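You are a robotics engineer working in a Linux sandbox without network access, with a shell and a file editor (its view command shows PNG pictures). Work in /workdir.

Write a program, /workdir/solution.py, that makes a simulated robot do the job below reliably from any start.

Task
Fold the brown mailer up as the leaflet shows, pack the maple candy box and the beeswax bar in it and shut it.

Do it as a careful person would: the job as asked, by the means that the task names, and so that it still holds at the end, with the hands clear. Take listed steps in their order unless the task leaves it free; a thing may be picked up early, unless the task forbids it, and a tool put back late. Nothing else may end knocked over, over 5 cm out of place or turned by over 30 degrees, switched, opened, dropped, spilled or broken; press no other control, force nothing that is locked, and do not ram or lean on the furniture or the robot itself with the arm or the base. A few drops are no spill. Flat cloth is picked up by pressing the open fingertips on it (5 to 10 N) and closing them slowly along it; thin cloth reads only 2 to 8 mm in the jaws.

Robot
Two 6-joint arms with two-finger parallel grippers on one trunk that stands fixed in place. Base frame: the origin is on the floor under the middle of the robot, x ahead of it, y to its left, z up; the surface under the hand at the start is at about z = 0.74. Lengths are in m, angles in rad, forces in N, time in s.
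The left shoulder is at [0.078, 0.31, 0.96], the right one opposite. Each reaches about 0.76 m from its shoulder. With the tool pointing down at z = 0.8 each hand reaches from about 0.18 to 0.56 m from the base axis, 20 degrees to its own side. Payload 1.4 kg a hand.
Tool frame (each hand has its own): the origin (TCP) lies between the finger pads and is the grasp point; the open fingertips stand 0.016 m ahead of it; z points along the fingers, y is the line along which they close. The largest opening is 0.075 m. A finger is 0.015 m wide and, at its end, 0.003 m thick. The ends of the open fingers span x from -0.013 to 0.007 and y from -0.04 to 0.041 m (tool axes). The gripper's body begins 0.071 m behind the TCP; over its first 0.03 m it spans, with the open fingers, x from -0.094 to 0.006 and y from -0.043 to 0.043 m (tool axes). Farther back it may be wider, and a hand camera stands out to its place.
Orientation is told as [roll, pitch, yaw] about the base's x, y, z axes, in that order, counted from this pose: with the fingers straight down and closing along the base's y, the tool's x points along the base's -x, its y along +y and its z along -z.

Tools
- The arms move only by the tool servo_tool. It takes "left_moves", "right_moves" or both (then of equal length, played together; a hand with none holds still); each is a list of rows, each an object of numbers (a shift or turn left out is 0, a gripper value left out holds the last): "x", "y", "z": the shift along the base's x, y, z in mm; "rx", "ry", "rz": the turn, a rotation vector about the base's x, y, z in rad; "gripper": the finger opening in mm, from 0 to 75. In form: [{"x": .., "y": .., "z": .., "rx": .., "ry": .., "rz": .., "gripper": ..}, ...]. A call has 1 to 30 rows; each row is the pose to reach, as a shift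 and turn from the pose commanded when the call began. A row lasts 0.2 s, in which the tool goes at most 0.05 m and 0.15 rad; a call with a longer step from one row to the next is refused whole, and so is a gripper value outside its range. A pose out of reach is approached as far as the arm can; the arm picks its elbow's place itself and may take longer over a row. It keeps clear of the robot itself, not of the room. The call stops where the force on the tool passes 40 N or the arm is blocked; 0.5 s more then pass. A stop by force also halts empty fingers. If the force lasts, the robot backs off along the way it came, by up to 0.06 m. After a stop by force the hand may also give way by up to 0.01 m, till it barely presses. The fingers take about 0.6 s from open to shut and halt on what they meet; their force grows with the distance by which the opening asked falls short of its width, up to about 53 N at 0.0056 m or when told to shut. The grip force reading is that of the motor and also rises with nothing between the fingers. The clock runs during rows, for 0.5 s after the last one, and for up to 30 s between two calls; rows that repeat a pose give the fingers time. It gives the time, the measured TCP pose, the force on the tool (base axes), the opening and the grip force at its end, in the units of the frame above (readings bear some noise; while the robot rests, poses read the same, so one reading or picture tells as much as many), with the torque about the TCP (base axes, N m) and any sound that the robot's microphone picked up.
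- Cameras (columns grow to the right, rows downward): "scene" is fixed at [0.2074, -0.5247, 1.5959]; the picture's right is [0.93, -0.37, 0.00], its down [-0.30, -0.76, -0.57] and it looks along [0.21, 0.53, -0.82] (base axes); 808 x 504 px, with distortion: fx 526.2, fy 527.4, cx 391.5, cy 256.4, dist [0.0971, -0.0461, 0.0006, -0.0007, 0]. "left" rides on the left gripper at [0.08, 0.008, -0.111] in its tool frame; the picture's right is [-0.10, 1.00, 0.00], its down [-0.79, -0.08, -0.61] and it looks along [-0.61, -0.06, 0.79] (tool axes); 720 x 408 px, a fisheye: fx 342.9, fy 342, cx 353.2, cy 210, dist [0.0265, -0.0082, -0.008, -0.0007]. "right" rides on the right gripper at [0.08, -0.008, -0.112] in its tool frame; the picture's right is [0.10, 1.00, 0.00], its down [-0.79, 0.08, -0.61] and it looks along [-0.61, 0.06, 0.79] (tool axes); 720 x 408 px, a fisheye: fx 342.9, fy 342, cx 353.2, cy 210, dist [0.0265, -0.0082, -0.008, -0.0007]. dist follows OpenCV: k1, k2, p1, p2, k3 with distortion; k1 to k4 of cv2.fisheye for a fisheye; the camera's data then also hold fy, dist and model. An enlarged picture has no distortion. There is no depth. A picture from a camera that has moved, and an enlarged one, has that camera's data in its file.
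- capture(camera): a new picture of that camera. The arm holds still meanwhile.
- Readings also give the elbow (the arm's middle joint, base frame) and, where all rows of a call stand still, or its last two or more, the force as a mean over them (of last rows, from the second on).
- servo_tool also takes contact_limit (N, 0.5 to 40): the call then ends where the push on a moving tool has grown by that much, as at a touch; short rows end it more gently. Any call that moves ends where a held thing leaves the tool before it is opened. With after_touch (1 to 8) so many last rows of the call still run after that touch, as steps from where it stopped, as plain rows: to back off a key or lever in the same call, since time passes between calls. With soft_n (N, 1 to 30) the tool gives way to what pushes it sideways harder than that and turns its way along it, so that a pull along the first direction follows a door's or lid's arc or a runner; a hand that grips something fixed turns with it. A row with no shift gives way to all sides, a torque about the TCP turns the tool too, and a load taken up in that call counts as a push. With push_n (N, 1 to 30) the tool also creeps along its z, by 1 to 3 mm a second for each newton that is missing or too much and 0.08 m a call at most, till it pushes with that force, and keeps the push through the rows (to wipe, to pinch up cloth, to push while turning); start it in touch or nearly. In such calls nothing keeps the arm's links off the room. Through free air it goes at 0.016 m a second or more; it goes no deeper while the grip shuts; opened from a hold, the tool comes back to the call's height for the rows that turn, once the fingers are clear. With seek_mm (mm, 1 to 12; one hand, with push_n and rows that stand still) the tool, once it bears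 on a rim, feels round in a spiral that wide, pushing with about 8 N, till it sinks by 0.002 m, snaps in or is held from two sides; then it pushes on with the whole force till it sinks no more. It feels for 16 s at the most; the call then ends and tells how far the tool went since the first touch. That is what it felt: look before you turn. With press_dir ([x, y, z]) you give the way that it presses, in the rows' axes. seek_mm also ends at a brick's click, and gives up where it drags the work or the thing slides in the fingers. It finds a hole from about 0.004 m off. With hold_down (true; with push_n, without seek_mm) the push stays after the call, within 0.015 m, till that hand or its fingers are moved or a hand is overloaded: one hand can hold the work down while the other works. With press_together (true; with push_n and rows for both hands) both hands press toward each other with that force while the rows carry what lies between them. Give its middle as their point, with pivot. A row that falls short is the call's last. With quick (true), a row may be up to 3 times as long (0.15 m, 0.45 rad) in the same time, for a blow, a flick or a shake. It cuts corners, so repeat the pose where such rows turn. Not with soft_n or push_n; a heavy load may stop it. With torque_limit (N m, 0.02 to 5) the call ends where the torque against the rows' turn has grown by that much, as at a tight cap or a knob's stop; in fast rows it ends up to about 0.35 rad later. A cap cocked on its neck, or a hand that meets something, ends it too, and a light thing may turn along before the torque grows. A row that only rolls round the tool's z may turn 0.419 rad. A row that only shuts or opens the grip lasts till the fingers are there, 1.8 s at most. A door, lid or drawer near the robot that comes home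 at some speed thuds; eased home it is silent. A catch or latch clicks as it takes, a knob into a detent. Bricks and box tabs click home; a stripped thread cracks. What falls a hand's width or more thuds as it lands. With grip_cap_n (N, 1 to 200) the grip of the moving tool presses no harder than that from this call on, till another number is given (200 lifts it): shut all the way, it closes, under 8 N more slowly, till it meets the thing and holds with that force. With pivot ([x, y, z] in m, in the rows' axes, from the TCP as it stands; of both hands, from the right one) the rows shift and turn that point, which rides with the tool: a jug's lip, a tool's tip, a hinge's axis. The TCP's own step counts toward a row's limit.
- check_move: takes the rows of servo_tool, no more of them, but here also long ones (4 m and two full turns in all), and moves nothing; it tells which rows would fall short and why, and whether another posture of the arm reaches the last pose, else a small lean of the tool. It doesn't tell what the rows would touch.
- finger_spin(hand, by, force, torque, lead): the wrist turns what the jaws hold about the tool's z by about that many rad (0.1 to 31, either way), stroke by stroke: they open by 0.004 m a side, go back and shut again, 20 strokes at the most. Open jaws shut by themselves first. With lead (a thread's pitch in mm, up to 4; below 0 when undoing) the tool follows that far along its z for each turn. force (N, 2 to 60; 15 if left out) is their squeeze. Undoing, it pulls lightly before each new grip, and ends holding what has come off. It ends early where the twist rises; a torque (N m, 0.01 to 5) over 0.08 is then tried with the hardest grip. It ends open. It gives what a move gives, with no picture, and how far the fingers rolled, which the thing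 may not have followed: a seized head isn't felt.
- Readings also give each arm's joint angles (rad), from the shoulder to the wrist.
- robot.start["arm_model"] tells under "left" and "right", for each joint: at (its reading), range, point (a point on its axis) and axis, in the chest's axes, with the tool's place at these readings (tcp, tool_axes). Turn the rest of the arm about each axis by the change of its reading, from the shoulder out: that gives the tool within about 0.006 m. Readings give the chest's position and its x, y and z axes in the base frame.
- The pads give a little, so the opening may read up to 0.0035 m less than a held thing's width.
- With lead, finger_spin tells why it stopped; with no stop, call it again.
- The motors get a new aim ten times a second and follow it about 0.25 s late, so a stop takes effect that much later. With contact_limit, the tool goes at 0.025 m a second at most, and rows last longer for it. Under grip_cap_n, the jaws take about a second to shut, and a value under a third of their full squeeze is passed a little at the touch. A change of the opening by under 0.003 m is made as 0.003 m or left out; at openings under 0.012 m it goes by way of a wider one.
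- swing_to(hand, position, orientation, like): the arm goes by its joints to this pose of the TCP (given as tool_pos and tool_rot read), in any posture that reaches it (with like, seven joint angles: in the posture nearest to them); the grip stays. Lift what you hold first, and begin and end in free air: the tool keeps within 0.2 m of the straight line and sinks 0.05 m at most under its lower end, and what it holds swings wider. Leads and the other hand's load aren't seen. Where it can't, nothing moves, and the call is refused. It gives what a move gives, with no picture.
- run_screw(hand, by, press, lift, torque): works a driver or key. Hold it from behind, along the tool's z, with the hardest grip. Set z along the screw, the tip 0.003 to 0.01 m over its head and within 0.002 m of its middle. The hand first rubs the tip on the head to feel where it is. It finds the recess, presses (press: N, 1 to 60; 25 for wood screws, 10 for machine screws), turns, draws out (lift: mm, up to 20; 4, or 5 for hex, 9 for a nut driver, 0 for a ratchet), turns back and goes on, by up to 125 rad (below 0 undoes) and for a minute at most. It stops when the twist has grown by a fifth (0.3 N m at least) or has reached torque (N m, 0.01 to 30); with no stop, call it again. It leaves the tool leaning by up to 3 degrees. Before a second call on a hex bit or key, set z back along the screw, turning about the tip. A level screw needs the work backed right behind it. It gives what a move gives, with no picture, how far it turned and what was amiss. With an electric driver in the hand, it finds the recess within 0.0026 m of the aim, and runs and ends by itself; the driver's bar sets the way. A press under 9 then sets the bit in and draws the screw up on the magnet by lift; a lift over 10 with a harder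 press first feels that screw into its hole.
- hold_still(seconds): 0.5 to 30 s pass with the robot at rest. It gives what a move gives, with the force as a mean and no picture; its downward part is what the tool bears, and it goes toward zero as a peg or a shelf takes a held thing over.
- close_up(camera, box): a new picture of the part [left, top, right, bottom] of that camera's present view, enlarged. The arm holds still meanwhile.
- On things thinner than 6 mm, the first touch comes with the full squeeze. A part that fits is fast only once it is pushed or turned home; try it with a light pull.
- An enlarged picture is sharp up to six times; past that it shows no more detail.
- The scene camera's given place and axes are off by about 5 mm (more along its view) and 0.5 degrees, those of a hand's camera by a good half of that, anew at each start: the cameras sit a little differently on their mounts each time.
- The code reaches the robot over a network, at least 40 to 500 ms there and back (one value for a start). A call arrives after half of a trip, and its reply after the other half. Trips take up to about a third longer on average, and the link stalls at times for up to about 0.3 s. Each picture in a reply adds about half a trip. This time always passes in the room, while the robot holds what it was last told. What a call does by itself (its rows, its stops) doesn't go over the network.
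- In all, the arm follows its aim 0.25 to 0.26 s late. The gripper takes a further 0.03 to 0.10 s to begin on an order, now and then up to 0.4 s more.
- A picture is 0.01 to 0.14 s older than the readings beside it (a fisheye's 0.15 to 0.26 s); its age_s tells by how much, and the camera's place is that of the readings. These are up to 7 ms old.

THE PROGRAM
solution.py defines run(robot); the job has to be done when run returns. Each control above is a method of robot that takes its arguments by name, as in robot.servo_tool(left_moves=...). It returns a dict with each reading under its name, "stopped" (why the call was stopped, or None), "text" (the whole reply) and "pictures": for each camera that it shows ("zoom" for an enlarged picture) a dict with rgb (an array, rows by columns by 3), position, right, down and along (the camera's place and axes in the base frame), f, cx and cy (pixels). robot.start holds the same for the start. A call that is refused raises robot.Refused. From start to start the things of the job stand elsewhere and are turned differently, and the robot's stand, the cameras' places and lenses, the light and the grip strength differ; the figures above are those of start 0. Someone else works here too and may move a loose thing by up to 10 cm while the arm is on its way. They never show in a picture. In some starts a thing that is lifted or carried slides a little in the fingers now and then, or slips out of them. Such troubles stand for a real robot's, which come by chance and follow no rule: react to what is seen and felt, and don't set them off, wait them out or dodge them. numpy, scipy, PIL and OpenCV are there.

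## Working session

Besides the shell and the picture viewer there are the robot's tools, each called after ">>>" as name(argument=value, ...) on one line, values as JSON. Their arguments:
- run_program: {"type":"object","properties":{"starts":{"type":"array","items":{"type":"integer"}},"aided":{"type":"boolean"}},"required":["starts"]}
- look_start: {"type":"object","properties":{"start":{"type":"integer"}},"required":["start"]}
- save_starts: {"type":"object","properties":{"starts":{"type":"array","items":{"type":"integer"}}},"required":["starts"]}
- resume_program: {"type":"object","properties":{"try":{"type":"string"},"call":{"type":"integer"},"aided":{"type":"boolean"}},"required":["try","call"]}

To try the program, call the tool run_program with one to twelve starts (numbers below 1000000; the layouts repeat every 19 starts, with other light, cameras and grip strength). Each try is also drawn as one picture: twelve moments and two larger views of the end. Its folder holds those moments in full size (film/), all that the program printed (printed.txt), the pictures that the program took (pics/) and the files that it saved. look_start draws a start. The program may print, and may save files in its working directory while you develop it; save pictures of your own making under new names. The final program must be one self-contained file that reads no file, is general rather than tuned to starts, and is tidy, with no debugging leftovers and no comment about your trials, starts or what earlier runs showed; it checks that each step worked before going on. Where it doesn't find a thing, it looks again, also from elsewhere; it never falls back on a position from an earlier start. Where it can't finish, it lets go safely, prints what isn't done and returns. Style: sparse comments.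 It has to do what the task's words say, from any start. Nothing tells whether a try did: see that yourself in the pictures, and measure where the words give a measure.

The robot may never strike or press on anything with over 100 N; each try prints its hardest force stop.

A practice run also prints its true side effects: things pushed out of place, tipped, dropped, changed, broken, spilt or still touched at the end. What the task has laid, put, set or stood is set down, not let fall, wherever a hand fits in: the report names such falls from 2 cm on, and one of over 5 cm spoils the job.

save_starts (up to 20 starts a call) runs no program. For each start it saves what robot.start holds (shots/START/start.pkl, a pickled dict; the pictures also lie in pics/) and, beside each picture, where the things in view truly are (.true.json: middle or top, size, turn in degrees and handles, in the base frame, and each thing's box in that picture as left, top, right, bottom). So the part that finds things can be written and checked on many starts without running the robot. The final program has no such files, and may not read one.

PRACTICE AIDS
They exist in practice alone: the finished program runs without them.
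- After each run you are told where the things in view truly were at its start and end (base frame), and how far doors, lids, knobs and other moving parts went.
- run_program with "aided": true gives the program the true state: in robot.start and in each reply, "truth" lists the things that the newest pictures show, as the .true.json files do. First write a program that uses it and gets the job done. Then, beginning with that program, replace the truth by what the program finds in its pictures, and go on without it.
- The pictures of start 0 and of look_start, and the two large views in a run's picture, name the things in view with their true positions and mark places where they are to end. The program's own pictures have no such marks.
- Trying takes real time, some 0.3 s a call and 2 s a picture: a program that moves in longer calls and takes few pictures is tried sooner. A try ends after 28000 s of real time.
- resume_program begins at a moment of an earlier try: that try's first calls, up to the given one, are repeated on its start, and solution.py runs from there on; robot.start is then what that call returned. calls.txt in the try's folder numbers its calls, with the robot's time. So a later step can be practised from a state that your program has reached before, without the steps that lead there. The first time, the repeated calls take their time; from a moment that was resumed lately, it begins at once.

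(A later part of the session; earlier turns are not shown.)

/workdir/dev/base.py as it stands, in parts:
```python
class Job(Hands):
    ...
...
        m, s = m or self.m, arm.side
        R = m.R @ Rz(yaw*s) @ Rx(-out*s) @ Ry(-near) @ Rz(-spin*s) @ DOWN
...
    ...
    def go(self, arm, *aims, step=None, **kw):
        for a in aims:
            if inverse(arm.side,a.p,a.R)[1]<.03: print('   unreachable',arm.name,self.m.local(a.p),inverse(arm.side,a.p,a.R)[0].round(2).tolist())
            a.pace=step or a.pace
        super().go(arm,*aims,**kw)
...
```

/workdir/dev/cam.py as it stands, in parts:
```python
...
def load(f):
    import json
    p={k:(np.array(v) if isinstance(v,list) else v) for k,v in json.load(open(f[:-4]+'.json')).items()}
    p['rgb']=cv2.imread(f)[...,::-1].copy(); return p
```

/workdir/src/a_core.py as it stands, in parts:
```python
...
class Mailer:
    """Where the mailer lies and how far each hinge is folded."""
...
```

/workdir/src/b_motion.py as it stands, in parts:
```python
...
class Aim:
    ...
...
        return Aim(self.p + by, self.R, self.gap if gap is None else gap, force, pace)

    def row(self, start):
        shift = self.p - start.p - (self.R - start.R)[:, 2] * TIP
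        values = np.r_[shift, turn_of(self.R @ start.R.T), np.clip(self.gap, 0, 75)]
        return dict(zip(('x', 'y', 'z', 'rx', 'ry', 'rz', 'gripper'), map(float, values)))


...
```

```bash
cd /workdir && cat src/b_motion.py dev/harness.py dev/base.py dev/x1.py dev/mk.py dev/p.sh
```

```text
# ---------------------------------------------------------------- moving the arms

STIFFNESS = np.array([80, 80, 80, 10, 10, 10.0])
DEADBAND = np.array([5, 20, 13, 15, 12, 12]) * 1e-3


class Aim:
    """A pose of the point between the fingertips, the opening, the force to press with, and mm a row."""

    def __init__(self, p, R, gap, force=(0, 0, 0), pace=35):
        self.p, self.R, self.gap, self.force, self.pace = np.array(p, float), R, gap, np.array(force, float), pace

    def toward(self, other, t):
        return Aim(self.p + (other.p - self.p) * t, turn(turn_of(other.R @ self.R.T) * t) @ self.R,
                   self.gap + (other.gap - self.gap) * t, self.force + (other.force - self.force) * t)

    def steps_to(self, other, length, angle):
        return max(norm(other.p - self.p) / length, norm(turn_of(other.R @ self.R.T)) / angle,
                   norm(other.force - self.force) / 4, abs(other.gap - self.gap) / 25)

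    def shifted(self, by=(0, 0, 0), gap=None, force=(0, 0, 0), pace=35):
        return Aim(self.p + by, self.R, self.gap if gap is None else gap, force, pace)

    def row(self, start):
        shift = self.p - start.p - (self.R - start.R)[:, 2] * TIP
        values = np.r_[shift, turn_of(self.R @ start.R.T), np.clip(self.gap, 0, 75)]
        return dict(zip(('x', 'y', 'z', 'rx', 'ry', 'rz', 'gripper'), map(float, values)))


class Arm:
    def __init__(self, side, start):
        self.side, self.name = side, 'left' if side == LEFT else 'right'
        self.offsets = np.zeros(6)
        model = start['arm_model'][self.name]
        R = Rotation.from_matrix(np.array(model['tool_axes']).T).as_matrix()
        self.read(start)
        self.take_over(Aim((np.array(model['tcp']) + start['chest position']) * 1000 + R[:, 2] * TIP, R, 75))

    def read(self, reply):
        R = Rotation.from_euler('xyz', reply[self.name + '_tool_rot']).as_matrix() @ DOWN
        self.gap = reply[self.name + '_finger_gap'] * 1000
        self.reading = Aim(np.array(reply[self.name + '_tool_pos']) * 1000 + R[:, 2] * TIP, R, self.gap)
        self.motors = inverse(self.side, self.reading.p, R)[0]
        self.q = self.motors + self.error(self.motors)
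        self.p, self.R = forward(self.side, self.q)[:2]
        self.force = np.array(reply[self.name + '_wrist_force'])

    def error(self, q):
        return self.offsets

    def take_over(self, commanded):
        self.sent, self.aim = commanded, Aim(self.p, self.R, commanded.gap)
        self.last_q, self.heading = self.q, np.zeros(6)

    def command(self, aim):
        """The pose to command so that soft, sticky joints come to the aim and press as it asks."""
        q = inverse(self.side, aim.p, aim.R)[0]
        self.heading = np.clip(self.heading + (q - self.last_q) / 0.002, -1, 1)
        self.last_q = q
        p, _, joints, axes = forward(self.side, q)
        torque = np.cross(axes, p - joints) @ aim.force / 1000
        return Aim(*forward(self.side, q - self.error(q) + DEADBAND * self.heading + torque / STIFFNESS)[:2], aim.gap)


class Hands:
    def __init__(self, robot):
        self.robot = robot
        self.left, self.right = self.arms = [Arm(side, robot.start) for side in (LEFT, RIGHT)]

    def other(self, arm):
        return self.right if arm is self.left else self.left

    def read(self, reply):
        self.reply = reply
        for arm in self.arms:
            arm.read(reply)

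    def wait(self, seconds):
        self.read(self.robot.hold_still(seconds=seconds))

    def go(self, arm, *aims, **options):
        self.move({arm: aims}, **options)

    def move(self, paths, rest=0, **options):
        """Takes each arm through its aims."""
        rows = {arm: [arm.sent] for arm in paths}
        for leg in range(max(map(len, paths.values()))):
            goals = {arm: aims[min(leg, len(aims) - 1)] for arm, aims in paths.items()}
            count = int(max(arm.aim.steps_to(goal, goal.pace, 0.125) for arm, goal in goals.items()) - 1e-6) + 1
            for i in range(1, count + 1):
                commands = {arm: arm.command(arm.aim.toward(goal, i / count)) for arm, goal in goals.items()}
                parts = int(max(rows[arm][-1].steps_to(c, 46, 0.145) for arm, c in commands.items()) - 1e-6) + 1
                for arm, command in commands.items():
                    rows[arm] += [rows[arm][-1].toward(command, k / parts) for k in range(1, parts + 1)]
            for arm, goal in goals.items():
                arm.aim = goal
        rows = {arm: r[1:] + r[-1:] * rest for arm, r in rows.items()}
        for first in range(0, max(map(len, rows.values())), 30):
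            moves = {}
            for arm, r in rows.items():
                moves[arm.name + '_moves'] = [command.row(arm.sent) for command in r[first:first + 30]]
                arm.sent = r[first:first + 30][-1]
            self.read(self.robot.servo_tool(**moves, **options))
            if self.reply['stopped'] or 'out of reach' in self.reply['text']:
                for arm in rows:
                    arm.take_over(arm.reading)
                raise Trouble('an arm was stopped')


# ---- dev harness
import pickle, time, base64, traceback
np.set_printoptions(precision=1, suppress=True, linewidth=220)
TN={'front':'front wall','back':'back wall','lid':'lid','tuck':'tuck flap'}
for _s,_n in ((1,'left'),(-1,'right')):
    for _k,_t in (('front ear','front ear'),('back ear','back ear'),('outer','outer wall'),('top','wall top'),('inner','inner wall'),('wing','lid wing')): TN[_k,_s]=_n+' '+_t
def short(k): return k if isinstance(k,str) else 'RL'[k[1]>0]+''.join(w[0] for w in k[0].split())
class Proxy:
    def __init__(s,robot,n0=0):
        s.r=robot; s.start=robot.start; s.Refused=robot.Refused; s.n=n0; s.T={}; s.seen={}; s.log=[]; s.note(robot.start); s.time=robot.start['time']
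    def note(s,r):
        if 'truth' in r: s.seen={t['name']:t for t in r['truth']}; s.T.update(s.seen)
    def __getattr__(s,name):
        def f(**kw):
            r=getattr(s.r,name)(**kw); s.n+=1; s.note(r); s.time=r.get('time',s.time)
            if name in ('servo_tool','hold_still','swing_to'):
                extra=[l for l in r['text'].split('\n') if not l.startswith(('time','left_','right_','chest','left joints','right joints','stops so'))]
                if extra: print('   !!',s.n,extra)
            s.log.append((s.n,name,{k:v for k,v in r.items() if k!='pictures'}))
            return r
        return f
def true_mailer(job):
    T=job.robot.T; m=T['brown mailer']
    return Mailer(dict(x=m['centre'][0]*1000,y=m['centre'][1]*1000,yaw=m['yaw']+90,**{}) | {k:T['brown mailer '+n]['now'] for k,n in TN.items() if 'brown mailer '+n in T})
def say(job,tag,arm=None,finger=0):
    T=job.robot.T; m=T.get('brown mailer'); s=f'{job.robot.n:3d} {job.robot.time:5.0f}s {tag:10s}'
    if arm:
        S=np.array([1,arm.side,1]); s+=f' {arm.name[0]} {job.m.local(arm.p+arm.R[:,1]*arm.side*finger*arm.gap/2)*S} e{(arm.p-arm.aim.p)@job.m.R*S} F{arm.force@job.m.R*S} g{arm.gap:.0f}'
    if m:
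        t=true_mailer(job); s+=f" | {t['x']:.0f},{t['y']:.0f},{m['centre'][2]*1000-741:.0f},{t['yaw']:.0f}d,t{m['tilt']} "+' '.join(f"{short(k)}={t[k]:.0f}"+('' if 'brown mailer '+n in job.robot.seen else '?') for k,n in TN.items() if abs(t[k])>1.5)
    print(s)
def zoom(job,half=190,z=50):
    c=job.scene; d=(job.m.origin+[0,0,z])/1000-c['position']; z=d@c['along']
    x=d@c['right']/z*c['f']+c['cx']; y=d@c['down']/z*c['f']+c['cy']; w=half/1000/z*c['f']
    return job.robot.close_up(camera='scene',box=[int(max(0,x-w)),int(max(0,y-w*.62)),int(min(808,x+w)),int(min(504,y+w*.62))])
MARKS={}
def plain(o):
    if isinstance(o,(Aim,Mailer,Arm)): return ('@'+type(o).__name__,plain(o.__dict__))
    if isinstance(o,dict): return {k:plain(v) for k,v in o.items() if k not in ('rgb','robot','reply','left','right')}
    if isinstance(o,list): return [plain(v) for v in o]
    return o
def unplain(o):
    if isinstance(o,tuple) and len(o)==2 and isinstance(o[0],str) and o[0][0]=='@':
        x=object.__new__(globals()[o[0][1:]]); x.__dict__.update(unplain(o[1])); return x
    if isinstance(o,dict): return {k:unplain(v) for k,v in o.items()}
    if isinstance(o,list): return [unplain(v) for v in o]
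    return o
def mark(job,name):
    MARKS[name]=(job.robot.n,pickle.dumps((plain(job.__dict__),job.robot.T))); say(job,'MARK '+name)
def run(robot):
    t0=time.time()
    if RESUME:
        d,T=pickle.loads(base64.b64decode(RESUME[2])); job=object.__new__(Job); job.__dict__.update(unplain(d)); job.robot=Proxy(robot,RESUME[1]); job.robot.T={**T,**job.robot.T}; job.left,job.right=job.arms
    else:
        job=Job(Proxy(robot)); job.scene={k:v for k,v in robot.start['pictures']['scene'].items() if k!='rgb'}
    try:
        names=[f.__name__ for f in STEPS]
        for f in STEPS[names.index(RESUME[0])+1 if RESUME else 0:names.index(LAST)+1 if LAST else None]:
            f(job); mark(job,f.__name__)
    except Exception:
        print(traceback.format_exc()[-700:]); say(job,'failed')
    pickle.dump((MARKS,job.robot.log),open('log.pkl','wb'))
    print('real',round(time.time()-t0)); print(' '*2500)

class Job(Hands):
    def __init__(self, robot):
        super().__init__(robot)
        for arm,o in zip(self.arms,([1.54,0.74,0.2,2.25,1.27,0.52],[0.31,-0.03,0.95,0.71,1.94,-4.02])):
            arm.offsets=np.radians(o); arm.read(robot.start); arm.take_over(arm.sent)
        self.look()
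    def look(self):
        self.m=true_mailer(self)
    def at(self, arm, u, v, z, out=0, near=0, spin=0, yaw=0, gap=0, finger=0, force=(0,0,0), m=None, pace=35):
        m, s = m or self.m, arm.side
        R = m.R @ Rz(yaw*s) @ Rx(-out*s) @ Ry(-near) @ Rz(-spin*s) @ DOWN
        return Aim(m.world([u, v*s, z]) - R[:,1]*s*finger*gap/2, R, gap, m.R @ (np.array(force)*[1,s,1]), pace)
    def where(self, arm, finger=0):
        return self.m.local(arm.p+arm.R[:,1]*arm.side*finger*arm.gap/2)*[1,arm.side,1]
    def press(self, arm, u, v, force=22, yaw=0, gap=70, out=40, high=50):
        aim=self.at(arm,u,v,6,out=out,spin=90,yaw=yaw,gap=gap)
        self.go(arm,aim.shifted(UP*high),aim.shifted(UP*12,pace=20),aim.shifted(-UP*2,pace=4),aim.shifted(-UP*2,force=-UP*force))
    def go(self, arm, *aims, step=None, **kw):
        for a in aims:
            if inverse(arm.side,a.p,a.R)[1]<.03: print('   unreachable',arm.name,self.m.local(a.p),inverse(arm.side,a.p,a.R)[0].round(2).tolist())
            a.pace=step or a.pace
        super().go(arm,*aims,**kw)
    def lift(self, arm, by=40):
        self.go(arm,arm.aim.shifted(),arm.aim.shifted(UP*by))

def drag(j,x,y,yaw):
  for _ in range(4):
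    m=j.m.changed(dict(x=x,y=y,yaw=yaw)); kw=dict(out=30,spin=70); N=10
    if norm(m.origin-j.m.origin)<12 and abs(yaw-j.m['yaw'])<4: break
    paths={}
    for a in j.arms:
        P=[j.at(a,0,130,3,m=j.m.changed({k:j.m[k]+(m[k]-j.m[k])*t for k in ('x','y','yaw')}),**kw) for t in np.linspace(0,1,5)]
        d=P[-1].p-P[0].p; e=d/norm(d); slip=d*.25+e*4
        P=[p.shifted(slip*(t-.5),force=N*(.5*e-UP),pace=10) for p,t in zip(P,np.linspace(0,1,5))]
        paths[a]=[P[0].shifted(UP*60),P[0].shifted(UP*13,pace=25),P[0].shifted(pace=4),P[0].shifted(force=-N*UP)]+P[1:]+[P[-1].shifted(force=-N*UP),P[-1].shifted(),P[-1].shifted(UP*60)]
    j.move(paths); say(j,'dragged'); j.look()
def place(j):
    drag(j,330,-10,-17)
def edge_lift(j,arm,u,v,length,angle,N=8,t=10):
    kw=dict(out=t,gap=60,finger=1)
    j.go(arm,j.at(arm,u,v+14,25,**kw))
    j.go(arm,j.at(arm,u,v+10,0,force=(0,0,-1),**kw),j.at(arm,u,v-5,0,force=(0,0,-1),**kw),j.at(arm,u,v,0,force=(0,-N,-1),**kw),step=4); say(j,'touch',arm,1)
    E=lambda a,N,T=.5: j.at(arm,u,v-length*(1-cos(a)),length*sin(a),force=(0,-N*cos(a)-T*sin(a),T*cos(a)-N*sin(a)),**kw)
    j.go(arm,*[E(angle*k/8,N) for k in range(1,9)],step=8,rest=5); say(j,'lift',arm,1)
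    j.go(arm,E(angle*.5,N,0),E(angle*.5,0,0),j.at(arm,u,v+15,35,**kw)); say(j,'rel',arm,1)
def wing(j):
    j.go(j.right,j.at(j.right,180,150,50,out=10,gap=60,finger=1))
    j.press(j.left,172,30,22,yaw=20); say(j,'hold',j.left)
    edge_lift(j,j.right,181,131,54,55)
    j.lift(j.left); j.look(); zoom(j)
def back(j):
    R=j.right
    j.press(j.left,-40,25,22,yaw=15); say(j,'hold',j.left)
    j.go(R,j.at(R,150,150,25,out=55)); j.go(R,j.at(R,145,140,4,out=55),j.at(R,135,110,4,out=55),step=8); say(j,'under',R)
    def A(w,r=65):
        d=np.interp(w,[0,60,110],[10,8,4])
        return j.at(R,54+r*cos(w)+d*sin(w),np.interp(w,[15,60],[95,72]),r*sin(w)-d*cos(w),out=np.interp(w,[15,35],[55,65]),yaw=np.interp(w,[15,45],[-10,-25]))
    w0=10
    for w in (15,30,45,60,75,90,110):
        j.go(R,*[A(x) for x in range(w0+5,w+1,5)],step=8); say(j,f'w {w}',R); w0=w
        if w in (30,60,110): zoom(j); j.robot.capture(camera='right')
    j.wait(5)
    j.go(R,*[A(x) for x in range(110,45,-10)]); j.go(R,j.at(R,120,160,50,out=60)); say(j,'rel',R)
STEPS=[place,wing,back]
# usage: mk.py expfile [last-step|-] [run mark]
import sys,glob,pickle,base64,os
a=sys.argv[1:]; src=''.join(open(f).read() for f in sorted(glob.glob('src/*.py')))
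res=None
if len(a)>2:
    d=glob.glob(f'runs/{a[2]}*')[0]; M,_=pickle.load(open(glob.glob(d+'/**/log.pkl',recursive=True)[0],'rb')); n,s=M[a[3]]; res=(a[3],n,base64.b64encode(s).decode()); print('resume',os.path.basename(d),n)
src+=open('dev/harness.py').read()+''.join(open(f).read() for f in a[0].split(','))+f"\nRESUME={res!r}\nLAST={(a[1] if len(a)>1 and a[1]!='-' else None)!r}\n"
compile(src,'solution.py','exec'); open('solution.py','w').write(src)
#!/bin/bash
d=runs/$(ls runs | tail -${1:-1} | head -1); echo $d; date +%T; grep -v '^ *$' $d/printed.txt; ls $d/pics | grep png | grep -v ^000 | tr '\n' ' '
```

```bash
cd /workdir && cat dev/plan.py dev/cam.py dev/flat.py dev/mont.py; cat dev/e9.py
```

```text
import sys,pickle,glob
exec(open('/workdir/src/a_core.py').read())
np.set_printoptions(precision=1, suppress=True, linewidth=200)
DT={}
for n,(_,_,_,o) in PANELS.items():
    im=np.ones((1000,1000),np.uint8); cv2.fillPoly(im,[np.round(o[:,::-1]+500).astype(np.int32)],0); DT[n]=cv2.distanceTransform(im,cv2.DIST_L2,5)
def card_clear(m,B,skip=()):
    out={}
    for n,(R,t) in m.frames().items():
        if n in skip: continue
        L=(B[:,:3]-t)@R; d=map_coordinates(DT[n],[L[:,0]+500,L[:,1]+500],order=1,mode='nearest')
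        out[n]=(np.hypot(d,L[:,2]-1.4)-B[:,3]).min()-1.4
    return out
def plate_clear(B):
    B=B[:-12]; return (np.hypot(np.maximum(B[:,0]-180,0),np.maximum(np.abs(B[:,2]-868)-25,0))-B[:,3]).min()
def arm_clear(A,B): return (norm(A[:,None,:3]-B[None,:,:3])-A[:,None,3]-B[None,:,3]).min()
def balls(side,m,p,R,gap=0,finger=0):
    R=m.R@R@DOWN; q,mg=inverse(side,m.world(p)-R[:,1]*finger*gap/2,R); return arm_balls(side,q,gap),mg,q
def rep(tag,side,m,p,R,gap=0,finger=0,other=None,skip=()):
    B,mg,q=balls(side,m,p,R,gap,finger); c=card_clear(m,B[B[:,3]>2.5],skip); c=sorted(c.items(),key=lambda kv:kv[1])[:3]
    print(f'{tag:12s} margin {mg:.2f} q',np.round(q,2).tolist(),f'plate {plate_clear(B):.0f} table {(B[B[:,3]>2.5,2]-B[B[:,3]>2.5,3]).min()-740:.0f} maxx {(B[:,0]+B[:,3]).max():.0f}',f'arm {arm_clear(B,other):.0f}' if other is not None else '',[(k,round(v)) for k,v in c])
    return B
def view(m,Bs,az=200,el=35,size=(520,420),scale=.8):
    d=np.array([cos(el)*cos(az),cos(el)*sin(az),sin(el)]); r=np.cross(UP,d); r/=norm(r); u=np.cross(d,r); c=m.origin+[0,0,80]
    pr=lambda P:np.c_[(P-c)@r*scale+size[0]/2,-(P-c)@u*scale+size[1]/2]
    im=np.full((size[1],size[0],3),(200,170,140),np.uint8); items=[]
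    P=np.array([[180,-420,893],[180,420,893],[180,420,843],[180,-420,843.]]); cv2.polylines(im,[pr(P).astype(np.int32)],True,(0,0,0),1)
    for n,(R,t) in m.frames().items():
        P=np.c_[PANELS[n][3],np.full(len(PANELS[n][3]),1.4)]@R.T+t; items.append((P.mean(0)@d-(1000 if P[:,2].max()<745 else 0),'p',P,.6+.4*abs(R[:,2]@[.3,.4,.86])))
    for k,B in enumerate(Bs):
        for b in B: items.append((b[:3]@d,'b',b,k))
    for _,kind,P,s in sorted(items,key=lambda i:i[0]):
        if kind=='p': cv2.fillPoly(im,[pr(P).astype(np.int32)],np.array([110,170,220])*s); cv2.polylines(im,[pr(P).astype(np.int32)],True,(0,40,80),1,cv2.LINE_AA)
        else:
            x=tuple(pr(P[None,:3])[0].astype(int).tolist()); cv2.circle(im,x,int(P[3]*scale+.5),[(90,90,90),(90,130,90)][s%2],-1); cv2.circle(im,x,int(P[3]*scale+.5),(0,0,0),1,cv2.LINE_AA)
    return im
def sheet(ims,n=3):
    ims=ims+[ims[0]*0]*(-len(ims)%n); cv2.imwrite('/workdir/dev/a.png',np.vstack([np.hstack(ims[i:i+n]) for i in range(0,len(ims),n)]))
def pose(s,m,u,v,z,out=0,near=0,spin=0,yaw=0,gap=0,finger=0):
    R=m.R@Rz(yaw*s)@Rx(-out*s)@Ry(-near)@Rz(-spin*s)@DOWN
    q,mg=inverse(s,m.world([u,v*s,z])-R[:,1]*s*finger*gap/2,R); return arm_balls(s,q,gap),mg,q
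def show(tag,s,m,*a,other=None,skip=(),**kw):
    B,mg,q=pose(s,m,*a,**kw); c=card_clear(m,B[B[:,3]>2.5],skip); c=sorted(c.items(),key=lambda kv:kv[1])[:3]
    print(f'{tag:10s} mg {mg:.2f} q4-6',np.round(q[3:],2).tolist(),f'plate {plate_clear(B):.0f} table {(B[B[:,3]>3.5,2]-B[B[:,3]>3.5,3]).min()-740:.0f} maxx {(B[:,0]+B[:,3]).max():.0f}',f'arm {arm_clear(B,other):.0f}' if other is not None else '',' '.join(f'{k if isinstance(k,str) else k[0]+"RL"[k[1]>0]}:{v:.0f}' for k,v in c))
    return B
import numpy as np, cv2
def proj(p,P):
    P=np.asarray(P,float)-p['position']; X=P@p['right'];Y=P@p['down'];Z=P@p['along']
    k=p.get('dist')
    if p.get('model')=='fisheye':
        r=np.hypot(X,Y)+1e-12; t=np.arctan2(r,Z); t2=t*t; g=t*(1+t2*(k[0]+t2*(k[1]+t2*(k[2]+t2*k[3]))))/r; x,y=X*g,Y*g
    else:
        x=X/Z;y=Y/Z
        if k is not None:
            r2=x*x+y*y;g=1+k[0]*r2+k[1]*r2**2
            x,y=x*g+2*k[2]*x*y+k[3]*(r2+2*x*x),y*g+k[2]*(r2+2*y*y)+2*k[3]*x*y
    return np.stack([x*p['f']+p['cx'],y*p.get('fy',p['f'])+p['cy']],-1)
def plane(p,z,x0,x1,y0,y1,res):
    X,Y=np.meshgrid(np.arange(x1,x0,-res),np.arange(y1,y0,-res),indexing='ij')
    m=proj(p,np.stack([X,Y,X*0+z],-1)).astype('f')
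    return cv2.remap(p['rgb'],m[...,0],m[...,1],cv2.INTER_LINEAR)
def load(f):
    import json
    p={k:(np.array(v) if isinstance(v,list) else v) for k,v in json.load(open(f[:-4]+'.json')).items()}
    p['rgb']=cv2.imread(f)[...,::-1].copy(); return p
import sys; sys.path.insert(0,'dev')
from lib0 import *
from cam import *
import glob
from scipy.optimize import least_squares
from scipy.ndimage import map_coordinates
half=[(-107,0),(-110,7),(-117,10),(-117,85),(-114.7,86),(-113.2,110),(-98.7,134.7),(-61.8,134.7),(-57.7,130.7),(-57.7,110),(-55.7,110),(-55.7,152),(-52,152),(-48.6,218.9),(-40.3,218.9),(-37,221.7),(-20.5,221.7),(-17,218.9),(17,218.9),(20.5,221.7),(37,221.7),(40.3,218.9),(48.6,218.9),(52,152),(55.7,152),(55.7,110),(57.7,110),(57.7,130.7),(61.8,134.7),(99,134.7),(113.7,110),(115.2,86),(118,85),(120.5,77),(121.5,86),(124.5,93),(131,103.7),(141.2,114.2),(154.2,124.2),(165.2,130.9),(196.5,130.9),(215.7,78),(222.5,77),(223,72.4),(257,72.4),(266,70.5),(273,66),(277.4,59.3),(279.2,51),(279.2,0)]
OUT=np.array(half+[(u,-v) for u,v in half[-2:0:-1]])
def samples(step=5):
    P=[];N=[]
    for a,b in zip(OUT,np.roll(OUT,-1,0)):
        L=np.linalg.norm(b-a); n=int(round(L/step))
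        for i in range(n):
            p=a+(b-a)*(i+.5)/n
            if 53<abs(p[0])<59 and abs(p[1])<136: continue
            P.append(np.r_[p,1.5]); N.append(np.r_[-(b-a)[1],(b-a)[0],0]/L)
    return np.array(P),np.array(N)
def fit(p,c,M):
    im=cv2.GaussianBlur(p['rgb'].astype('f'),(0,0),.7); ch=(im[...,0]-im[...,2])/(im[...,0]+im[...,2]+10)
    cd=im[(ch>.12)&(ch<.4)]; bl=im[...,2]-im[...,0]*np.median(cd[:,2]/cd[:,0])
    P,N=samples(3)
    pr=lambda c,M,P:proj(p,(c+P@M.T)/1000)
    for rad in (50,40,30,30,20,14,10,6,3,3):
        P[:,2]=np.where(((M.T@(p['position']*1000-c)-P)*N).sum(1)>0,0,2.8)
        x=pr(c,M,P); T=pr(c,M,P+np.cross(N,[0,0,1]))-x; n=np.c_[-T[:,1],T[:,0]]; n/=np.linalg.norm(n,axis=1)[:,None]
        n*=np.sign(((pr(c,M,P+N)-x)*n).sum(1))[:,None]
        t=np.arange(-rad-3,rad+3.1,.5); X=x[:,None]+t[None,:,None]*n[:,None]
        V=map_coordinates(ch,[X[...,1],X[...,0]],order=1,cval=0); B=map_coordinates(bl,[X[...,1],X[...,0]],order=1,cval=0)
        mid=(B[:,:-13]+B[:,13:])/2; a=mid-B[:,6:-7]; b=mid-B[:,7:-6]
        good=(V[:,:-13]>.08)&(V[:,13:]<-.1)&(a>0)&(b<=0)
        tt=t[6:-7]; cost=np.where(good,np.abs(tt),1e3); i=cost.argmin(1); ok=cost.min(1)<1e3
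        a=a[np.arange(len(V)),i];b=b[np.arange(len(V)),i]
        y=x+n*(tt[i]+.5*a/(a-b+1e-9))[:,None]
        f=lambda z:((pr(c+z[:3],rv(z[3:]/200)@M,P[ok])-y[ok])*n[ok]).sum(1)
        s=least_squares(lambda z:np.r_[f(z),z*.02*rad/4],np.zeros(6),loss='soft_l1',f_scale=rad/8); r=f(s.x)
        c=c+s.x[:3];M=rv(s.x[3:]/200)@M
    return c,M,ok.sum(),np.median(abs(r)),(P[ok],y[ok],n[ok])
if __name__=='__main__':
  np.set_printoptions(precision=2)
  for run,st in (('006',1),('010',4)):
    shots=pickle.load(open(glob.glob(f'runs/{run}*/**/shots.pkl',recursive=True)[0],'rb'))
    am,log=pickle.load(open(glob.glob(f'runs/{run}*/**/log.pkl',recursive=True)[0],'rb'))
    c0,a,_=pickle.load(open('dev/poses.pkl','rb'))[st]; c0=c0*1000;c0[2]=740;M0=Rz(np.degrees(a))
    for hand in ('left','right'):
        K=Kin(am[hand]); obs=[]
        for h,(cmd,r),p in shots:
            if h!=hand: continue
            c,M,n,e,o=fit(p,c0,M0)
            if e>.35: print('bad',n,e); continue
            R = Rot.from_euler('xyz', r[h + '_tool_rot']).as_matrix() @ DOWN; tip=np.array(r[h + '_tool_pos']) * 1000 + R[:, 2] * TIP
            q=np.array(r[h+'_joint angles'])[K.j]; q=K.ik((tip,R),q)[0]
            i=[k for k,(cc,rr) in enumerate(log) if rr['time']==r['time']][0]
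            sg=cmd[h][1] if st==4 else np.sign(K.ik(cmd[h],q)[0]-q)
            C=np.c_[p['right'],p['down'],p['along']]
            obs.append(dict(p=p,q=q,o=o,e=e,sg=sg,mt=R.T@(p['position']*1000-tip),mR=R.T@C,loc=M.T@(tip-c),locR=M.T@R))
        print(run,hand,len(obs),'med',np.median([o['e'] for o in obs]),'mount',np.mean([o['mt'] for o in obs],0),np.std([o['mt'] for o in obs],0))
        mt=np.mean([o['mt'] for o in obs],0); mR=Rot.from_matrix([o['mR'] for o in obs]).mean().as_matrix()
        def tool(z,o):
            q=o['q']; p,R,Pj,A=K.chain(q)
            ms=[((Pj[1]+Pj[2])/2,1.47,1),((Pj[2]+Pj[3])/2,.98,2),(Pj[4],.87,3),(p+R@[-44,0,-120],.7,5)]
            g=np.array([sum(np.cross((x-Pj[j])/1000,[0,0,-9.8*m])@A[j] for x,m,k in ms if j<=k) for j in range(6)])
            return K.chain(q+np.radians(z[:6]+z[15:21]*o['sg']+g*np.r_[0,z[21:25],0]))[:2]
        def res(z,sd):
            out=[]
            for o in obs:
                p,R=tool(z,o); C=R@rv(np.radians(z[9:12]))@mR
                cam=dict(o['p'],position=(p+R@(mt+z[6:9]))/1000,right=C[:,0],down=C[:,1],along=C[:,2]); P,y,n=[a[::3] for a in o['o']]
                out.append(((proj(cam,(c0+[z[12],z[13],0]+P@(Rz(z[14])@M0).T)/1000)-y)*n).sum(1))
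            return np.r_[np.concatenate(out),z/sd]
        for name,bs,gs in (('offs',1e-4,1e-4),('+sag',1e-4,.5),('+backlash',.3,.5)):
            sd=np.r_[[4]*6,[3]*3,[.3]*3,.4,.4,.15,[bs]*6,gs/4,gs/4,gs,gs]
            s=least_squares(res,np.zeros(25),args=(sd,),x_scale=sd); z=s.x
            E=[]
            for o in obs:
                p,R=tool(z,o); E.append((Rz(z[14])@M0).T@(p+R@(mt+z[6:9])-R@rv(np.radians(z[9:12]))@mt-c0-[z[12],z[13],0])-o['loc'])
            print(' ',name,'rms %.2f'%np.sqrt(np.mean(s.fun**2)),'tip',np.sqrt(np.mean(np.array(E)**2,0)),z[:6],z[6:12],z[15:21] if bs>.01 else '',z[21:] if gs>.01 else '')
import sys,glob,os
from PIL import Image, ImageDraw
# usage: mont.py ncols width run pattern...
nc=int(sys.argv[1]); w=int(sys.argv[2]); runs=sorted(glob.glob('runs/*'))
a=sys.argv[3]; d=runs[int(a)] if a.startswith('-') else [r for r in runs if os.path.basename(r).startswith(a)][0] if a!='.' else '.'
fs=[]
for p in sys.argv[4:]: fs+=sorted(f for f in glob.glob(f'{d}/pics/{p}.png')+glob.glob(f'{d}/{p}.png')+glob.glob(f'{d}/{p}.jpg') if '/000_' not in f or p.startswith('000'))
ims=[Image.open(f).convert('RGB') for f in fs]
ims=[i.resize((w,i.height*w//i.width),Image.LANCZOS) for i in ims]
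h=max(i.height for i in ims)
W=Image.new('RGB',(w*min(nc,len(ims)),h*((len(ims)+nc-1)//nc)))
for k,i in enumerate(ims):
    ImageDraw.Draw(i).text((2,2),os.path.basename(fs[k])[:-4],fill=(255,255,0),stroke_width=1,stroke_fill=(0,0,0)); W.paste(i,((k%nc)*w,(k//nc)*h))
W.save('dev/a.png'); print(d,W.size)
def main(robot,b):
    b.frame(); P=b.P
    RL=Rx(-40)@Rz(-90)
    gap=60
    def Q(v,z,t,F=0,Fz=0):
        R=Rx(t); o=R@[0,gap/2,0]
        return P(o[0],v+o[1],z+o[2],R)+(b.M@[0,F,Fz],)
    def rep(tag):
        p,R=b.meas('right'); T=b.truth(); m=T.get('brown mailer',{}); print(tag,b.r['time'],b.M.T@(p-R[:,1]*gap/2-b.c),b.M.T@b.r['right_wrist_force'],[T.get('brown mailer right '+k,{}).get('now') for k in ('outer wall','wall top','inner wall')],m.get('centre'),m.get('yaw'),m.get('tilt'))
        return sum(T.get('brown mailer right '+k,{}).get('now',0) for k in ('outer wall','wall top','inner wall'))
    b.go(left=P(0,75,100,RL),right=Q(-235,60,20),grip={'left':70,'right':gap})
    b.go(left=P(0,75,6,RL),step=12)
    b.go(left=P(0,75,6,RL),F={'left':[0,0,-26]}); b.st('left')
    def E(a,N,t,T=.5):
        c,s=np.cos(np.radians(a)),np.sin(np.radians(a))
        return Q(-154-65*c,65*s,t,N*c+T*s,-N*s+T*c)
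    for t,N,a in ((12,8,55),(10,9,55),(12,9,50)):
        b.go(right=Q(-234,20,t)); b.go(right=[Q(-228,0,t,0,-1),Q(-214,0,t,0,-1),Q(-219,0,t,N,-1)],step=4)
        b.go(right=[E(a*k/8,N,t) for k in range(1,9)],step=8); rep('lift')
        b.go(right=[E(a*3/8,N,t,0),E(a*3/8,0,t,0),Q(-234,35,t)]); x=rep('rel')
        if x>5: break
    b.go(right=[Q(-234,8,25),Q(-230,1,25,0,-1),Q(-210,2,25,0,0)],step=5); rep('under')
    def A(a,r=112): return Q(-90-r*np.cos(np.radians(a)),r*np.sin(np.radians(a)),np.interp(a,[20,60,100,140],[30,45,45,45]))
    b.go(right=[A(x) for x in range(15,60,5)])
    a=100
    for w in (0,5,10,20,30,60,60):
        b.go(right=[A(x) for x in range(40,a+1,10)]); rep(f'at {a}')
        for k in range(0,w,30): b.r=robot.hold_still(seconds=min(30,w))
        b.go(right=[A(x) for x in range(a,39,-10)]); rep(f'released {w}')
    b.r=robot.hold_still(seconds=30); rep('later')
    b.go(right=[A(40,150),A(70,150),A(100,150),A(120,150),A(120,110)])
    def B(a,r=110): return Q(-90-r*np.cos(np.radians(a)),r*np.sin(np.radians(a))+3,0)
    for a in (50,30,15,3):
        b.go(right=[B(x) for x in list(range(110,a,-10))+[a]]); rep(f'down {a}')
        b.go(right=[B(x) for x in range(a,111,10)]); rep('released')
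    print(time.time()-b.t0)
```

View /workdir/start0/pics/000_scene.png

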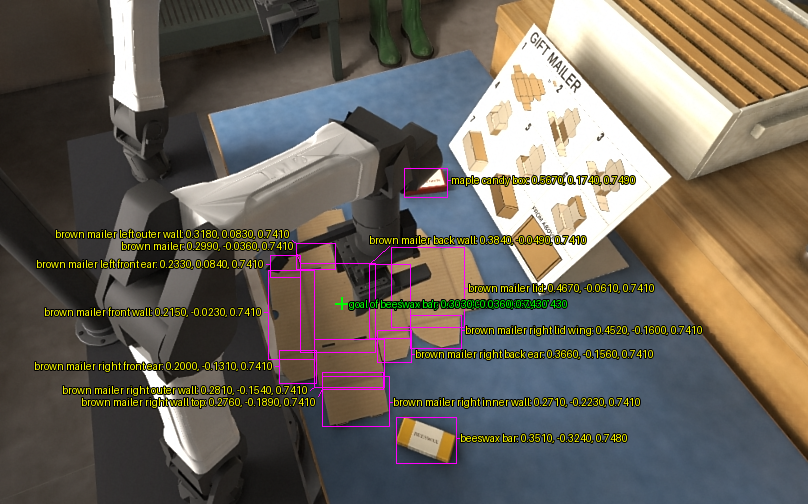

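```bash
cd /workdir && ls runs/023_start4 runs/023_start4/* && ls shots/4 shots/4/pics && cat shots/4/pics/*scene*.true.json | head -150; ls pics
```

```text
runs/023_start4/calls.txt
runs/023_start4/film.png
runs/023_start4/log.pkl
runs/023_start4/printed.txt
runs/023_start4/solution.py

runs/023_start4:
calls.txt
film
film.png
log.pkl
pics
printed.txt
solution.py

runs/023_start4/film:
00_0s.png
01_0s.png
02_0s.png
03_7s.png
04_7s.png
05_7s.png
06_7s.png
07_7s.png
08_7s.png
09_10s.png
10_10s.png
11_10s.png

runs/023_start4/pics:
000_left.json
000_left.png
000_right.json
000_right.png
000_scene.json
000_scene.png
shots/4:
pics
start.pkl

shots/4/pics:
000_left.json
000_left.png
000_left.true.json
000_right.json
000_right.png
000_right.true.json
000_scene.json
000_scene.png
000_scene.true.json
{"time_s": 0.0, "things": [{"name": "brown mailer", "centre": [0.419, 0.02, 0.741], "size": [0.176, 0.108, 0.003], "yaw": -72.0, "tilt": 0, "foot_top_z": [0.74, 0.743], "box": [373, 281, 437, 365]}, {"name": "maple candy box", "centre": [0.542, 0.26, 0.749], "size": [0.092, 0.054, 0.018], "yaw": -105.0, "tilt": 0, "foot_top_z": [0.74, 0.758], "box": [254, 384, 318, 451]}, {"name": "brown mailer inside", "top": [0.423, 0.021, 0.743], "size": [0.132, 0.081], "yaw": -72.0}, {"name": "beeswax bar", "centre": [0.485, -0.336, 0.748], "size": [0.086, 0.04, 0.017], "yaw": 107.0, "tilt": 0, "foot_top_z": [0.74, 0.757], "box": [421, 166, 440, 198]}, {"name": "brown mailer right front ear", "centre": [0.372, -0.109, 0.741], "handles": [[0.381, -0.125, 0.741]], "moves": "turns", "axis": [-0.95, -0.3, 0.0], "pivot": [0.362, -0.087, 0.741], "now": -0.0, "shut_open": [90.0, 0.0], "box": [436, 264, 467, 285]}, {"name": "brown mailer front wall", "centre": [0.338, -0.006, 0.741], "moves": "turns",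 "axis": [-0.3, 0.95, 0.0], "pivot": [0.367, 0.003, 0.741], "now": 0.0, "shut_open": [90.0, 0.0], "box": [435, 285, 472, 366]}, {"name": "brown mailer right outer wall", "centre": [0.455, -0.094, 0.741], "moves": "turns", "axis": [-0.95, -0.3, 0.0], "pivot": [0.446, -0.064, 0.741], "now": -0.0, "shut_open": [90.0, 0.0], "box": [379, 256, 436, 283]}, {"name": "brown mailer right wall top", "centre": [0.466, -0.128, 0.741], "moves": "turns", "axis": [-0.95, -0.3, 0.0], "pivot": [0.465, -0.124, 0.741], "now": 0.0, "shut_open": [90.0, 0.0], "box": [382, 253, 433, 257]}, {"name": "brown mailer right inner wall", "centre": [0.476, -0.16, 0.741], "handles": [[0.483, -0.182, 0.741]], "moves": "turns", "axis": [-0.95, -0.3, 0.0], "pivot": [0.467, -0.131, 0.741], "now": 0.0, "shut_open": [90.0, 0.0], "box": [383, 229, 433, 255]}, {"name": "brown mailer left front ear", "centre": [0.306, 0.098, 0.741], "handles": [[0.304, 0.116, 0.741]], "moves": "turns", "axis": [0.95, 0.3, 0.0], "pivot": [0.311, 0.075, 0.741], "now": -0.0, "shut_open": [90.0, 0.0], "box": [437, 364, 471, 392]}, {"name": "brown mailer right back ear", "centre": [0.532, -0.058, 0.741], "handles": [[0.534, -0.077, 0.741]], "moves": "turns", "axis": [-0.95, -0.3, 0.0], "pivot": [0.527, -0.035, 0.741], "now": 0.0, "shut_open": [90.0, 0.0], "box": [347, 261, 379, 282]}, {"name": "brown mailer back wall", "centre": [0.5, 0.046, 0.741], "moves": "turns", "axis": [0.3, -0.95, 0.0], "pivot": [0.47, 0.036, 0.741], "now": -0.0, "shut_open": [90.0, 0.0], "box": [337, 281, 379, 362]}, {"name": "brown mailer left outer wall", "centre": [0.382, 0.134, 0.741], "moves": "turns", "axis": [0.95, 0.3, 0.0], "pivot": [0.392, 0.104, 0.741], "now": -0.0, "shut_open": [90.0, 0.0], "box": [370, 363, 437, 401]}, {"name": "brown mailer left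 inner wall", "centre": [0.361, 0.2, 0.741], "handles": [[0.354, 0.222, 0.741]], "moves": "turns", "axis": [0.95, 0.3, 0.0], "pivot": [0.371, 0.17, 0.741], "now": 0.0, "shut_open": [90.0, 0.0], "box": [373, 400, 434, 442]}, {"name": "brown mailer left wall top", "centre": [0.372, 0.167, 0.741], "moves": "turns", "axis": [0.95, 0.3, 0.0], "pivot": [0.373, 0.164, 0.741], "now": 0.0, "shut_open": [90.0, 0.0], "box": [373, 397, 434, 403]}, {"name": "brown mailer right lid wing", "centre": [0.611, -0.024, 0.741], "handles": [[0.628, -0.043, 0.741]], "moves": "turns", "axis": [-0.95, -0.3, 0.0], "pivot": [0.602, -0.002, 0.741], "now": 0.0, "shut_open": [90.0, 0.0], "box": [296, 261, 345, 285]}]}
```

View /workdir/runs/023_start4/film.png

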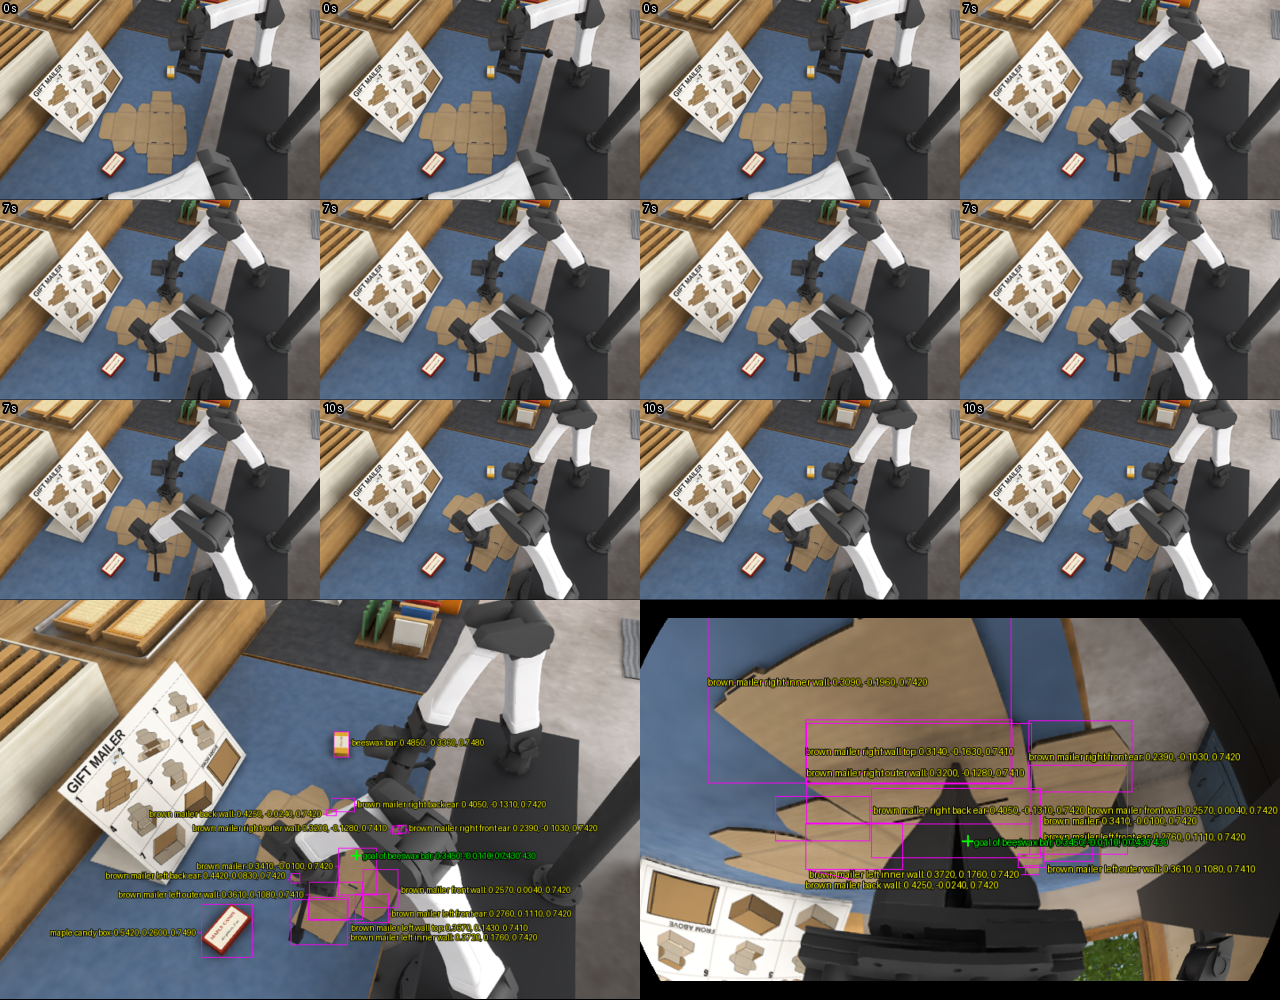

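```bash
cd /workdir && ls runs/002*/pics runs/003*/pics | head -60; python3 - <<'E'
import pickle,numpy as np
P=pickle.load(open('dev/poses.pkl','rb'))
import json
for s in range(19):
    c,a,x=P[s]
    T={}
    for cam in ('scene','left','right'):
        for t in json.load(open(f'shots/{s}/pics/000_{cam}.true.json'))['things']: T[t['name']]=t
    g=lambda n:(T[n]['centre'][:2],T[n]['yaw']) if n in T else None
    sc=json.load(open(f'shots/{s}/pics/000_scene.json'))
    print(s,(c[:2]*1000).round(),round(np.degrees(a)),g('maple candy box'),g('beeswax bar'),np.round(sc['position'],2),[n for n in T if 'mailer' not in n and n not in ('maple candy box','beeswax bar')])
E
```

```text
runs/002_start2/pics:
000_left.json
000_left.png
000_right.json
000_right.png
000_scene.json
000_scene.png
001_zoom.json
001_zoom.png
002_zoom.json
002_zoom.png
003_zoom.json
003_zoom.png
004_zoom.json
004_zoom.png
005_zoom.json
005_zoom.png
006_zoom.json
006_zoom.png
008_scene.json
008_scene.png
009_zoom.json
009_zoom.png

runs/003_start16/pics:
000_left.json
000_left.png
000_right.json
000_right.png
000_scene.json
000_scene.png
019_zoom.json
019_zoom.png
020_right.json
020_right.png
021_left.json
021_left.png
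033_zoom.json
033_zoom.png
042_zoom.json
042_zoom.png
044_zoom.json
044_zoom.png
0 [299. -36.] -9 ([0.567, 0.174], 167.0) ([0.351, -0.324], -42.0) [ 0.21 -0.52  1.6 ] []
1 [337.  -4.] -17 ([0.325, 0.377], -147.0) ([0.572, -0.384], -78.0) [-0.06  0.95  1.7 ] []
2 [301. -56.] 24 ([0.441, 0.218], 11.0) ([0.406, -0.349], 169.0) [ 0.07 -0.73  1.38] []
3 [364.  88.] 24 ([0.574, 0.357], -54.0) ([0.463, -0.2], -125.0) [0.19 0.72 1.59] ['end wall', 'comb frame', 'entrance wall']
4 [419.  20.] 18 ([0.542, 0.26], -105.0) ([0.485, -0.336], 107.0) [0.24 0.58 1.66] []
5 [343. 100.] -7 ([0.53, 0.317], 69.0) ([0.499, -0.14], 108.0) [-0.13 -0.79  1.82] ['end wall', 'comb frame', 'entrance wall', 'notched hive wall', 'hive parts stand']
6 [441.  99.] -4 ([0.404, 0.36], -173.0) ([0.523, -0.285], -178.0) [ 0.09 -0.42  1.69] []
7 [423.  83.] -16 ([0.553, 0.333], -62.0) ([0.546, -0.216], 145.0) [ 0.16 -0.49  1.66] ['end wall', 'comb frame']
8 [282. -76.] 14 ([0.562, 0.224], 131.0) ([0.49, -0.401], -177.0) [0.11 0.11 1.83] ['leaflet']
9 [265.  17.] 1 ([0.424, 0.327], 166.0) ([0.322, -0.367], -105.0) [0.1  0.62 1.47] []
10 [345.  96.] 28 ([0.588, 0.351], -8.0) ([0.533, -0.132], -61.0) [0.22 0.71 1.41] ['end wall', 'comb frame']
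11 [279.  23.] -11 ([0.473, 0.249], -58.0) ([0.47, -0.228], 70.0) [0.13 0.72 1.21] ['end wall', 'comb frame']
12 [307. -23.] -16 ([0.472, 0.144], 35.0) ([0.451, -0.308], 50.0) [0.2  0.56 1.64] []
13 [307.   1.] -17 ([0.47, 0.418], -167.0) ([0.315, -0.326], 56.0) [0.15 0.61 1.6 ] []
14 [ 370. -143.] -12 ([0.425, 0.321], 12.0) ([0.567, -0.353], -33.0) [0.22 0.7  1.36] ['end wall']
15 [373.   7.] 26 ([0.398, 0.278], -48.0) ([0.582, -0.221], -141.0) [-0.26 -0.71  1.8 ] ['end wall']
16 [371.  26.] 1 ([0.602, 0.358], 35.0) ([0.559, -0.158], 157.0) [ 0.17 -0.51  1.66] ['end wall', 'comb frame']
17 [255.   2.] -23 ([0.313, 0.281], 131.0) ([0.41, -0.349], -18.0) [ 0.07 -0.65  1.47] []
18 [243. -47.] -30 ([0.542, 0.247], -99.0) ([0.473, -0.316], -106.0) [-0.45 -0.8   2.28] ['end wall']
```

```bash
cd /workdir && cat > dev/x3.py <<'E'

def probe(j):
    j.m=Mailer(dict(x=0,y=0,yaw=0)); a=j.right; out=[]
    rng=np.random.default_rng(0)
    for k in range(70):
        kw=dict(out=rng.uniform(0,70),near=rng.uniform(-10,45),spin=rng.choice([0,0,45,90,90]),yaw=rng.uniform(-30,30)); v=rng.uniform(0,220); z=rng.uniform(0,100)
        aims=[j.at(a,x,v,z,gap=0,**kw) for x in range(440,145,-10)]
        try: t=j.robot.check_move(right_moves=[p.row(a.sent) for p in aims])['text']
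        except Exception as e: t='ERR'+str(e)
        out.append((kw,v,z,[(p.p,p.R) for p in aims],t))
    pickle.dump(out,open('probe.pkl','wb'))
    out=[]
    for hk in (dict(out=40,spin=90,gap=70),dict(out=20,spin=0,gap=0)):
        j.go(j.left,j.at(j.left,370,150,200,**hk),j.at(j.left,370,70,40,**hk))
        for k in range(40):
            kw=dict(out=rng.uniform(-15,60),near=rng.uniform(-10,25),spin=rng.choice([0,0,45,90,90]),yaw=rng.uniform(-30,30),gap=rng.choice([0,60])); x=rng.uniform(320,430); z=rng.uniform(40,140)
            aims=[j.at(a,x,v,z,**kw) for v in range(220,-75,-10)]
            try: t=j.robot.check_move(right_moves=[p.row(a.sent) for p in aims])['text']
            except Exception as e: t='ERR'+str(e)
            out.append((kw,(j.left.motors,j.left.gap),z,[(p.p,p.R) for p in aims],t))
    pickle.dump(out,open('probe2.pkl','wb'))
def away(j):
    j.go(j.right,j.right.aim.shifted([0,-330-j.right.aim.p[1],0]))
STEPS=[away,probe]
E
python3 dev/mk.py dev/base.py,dev/x3.py
```

```text
(no output)
```

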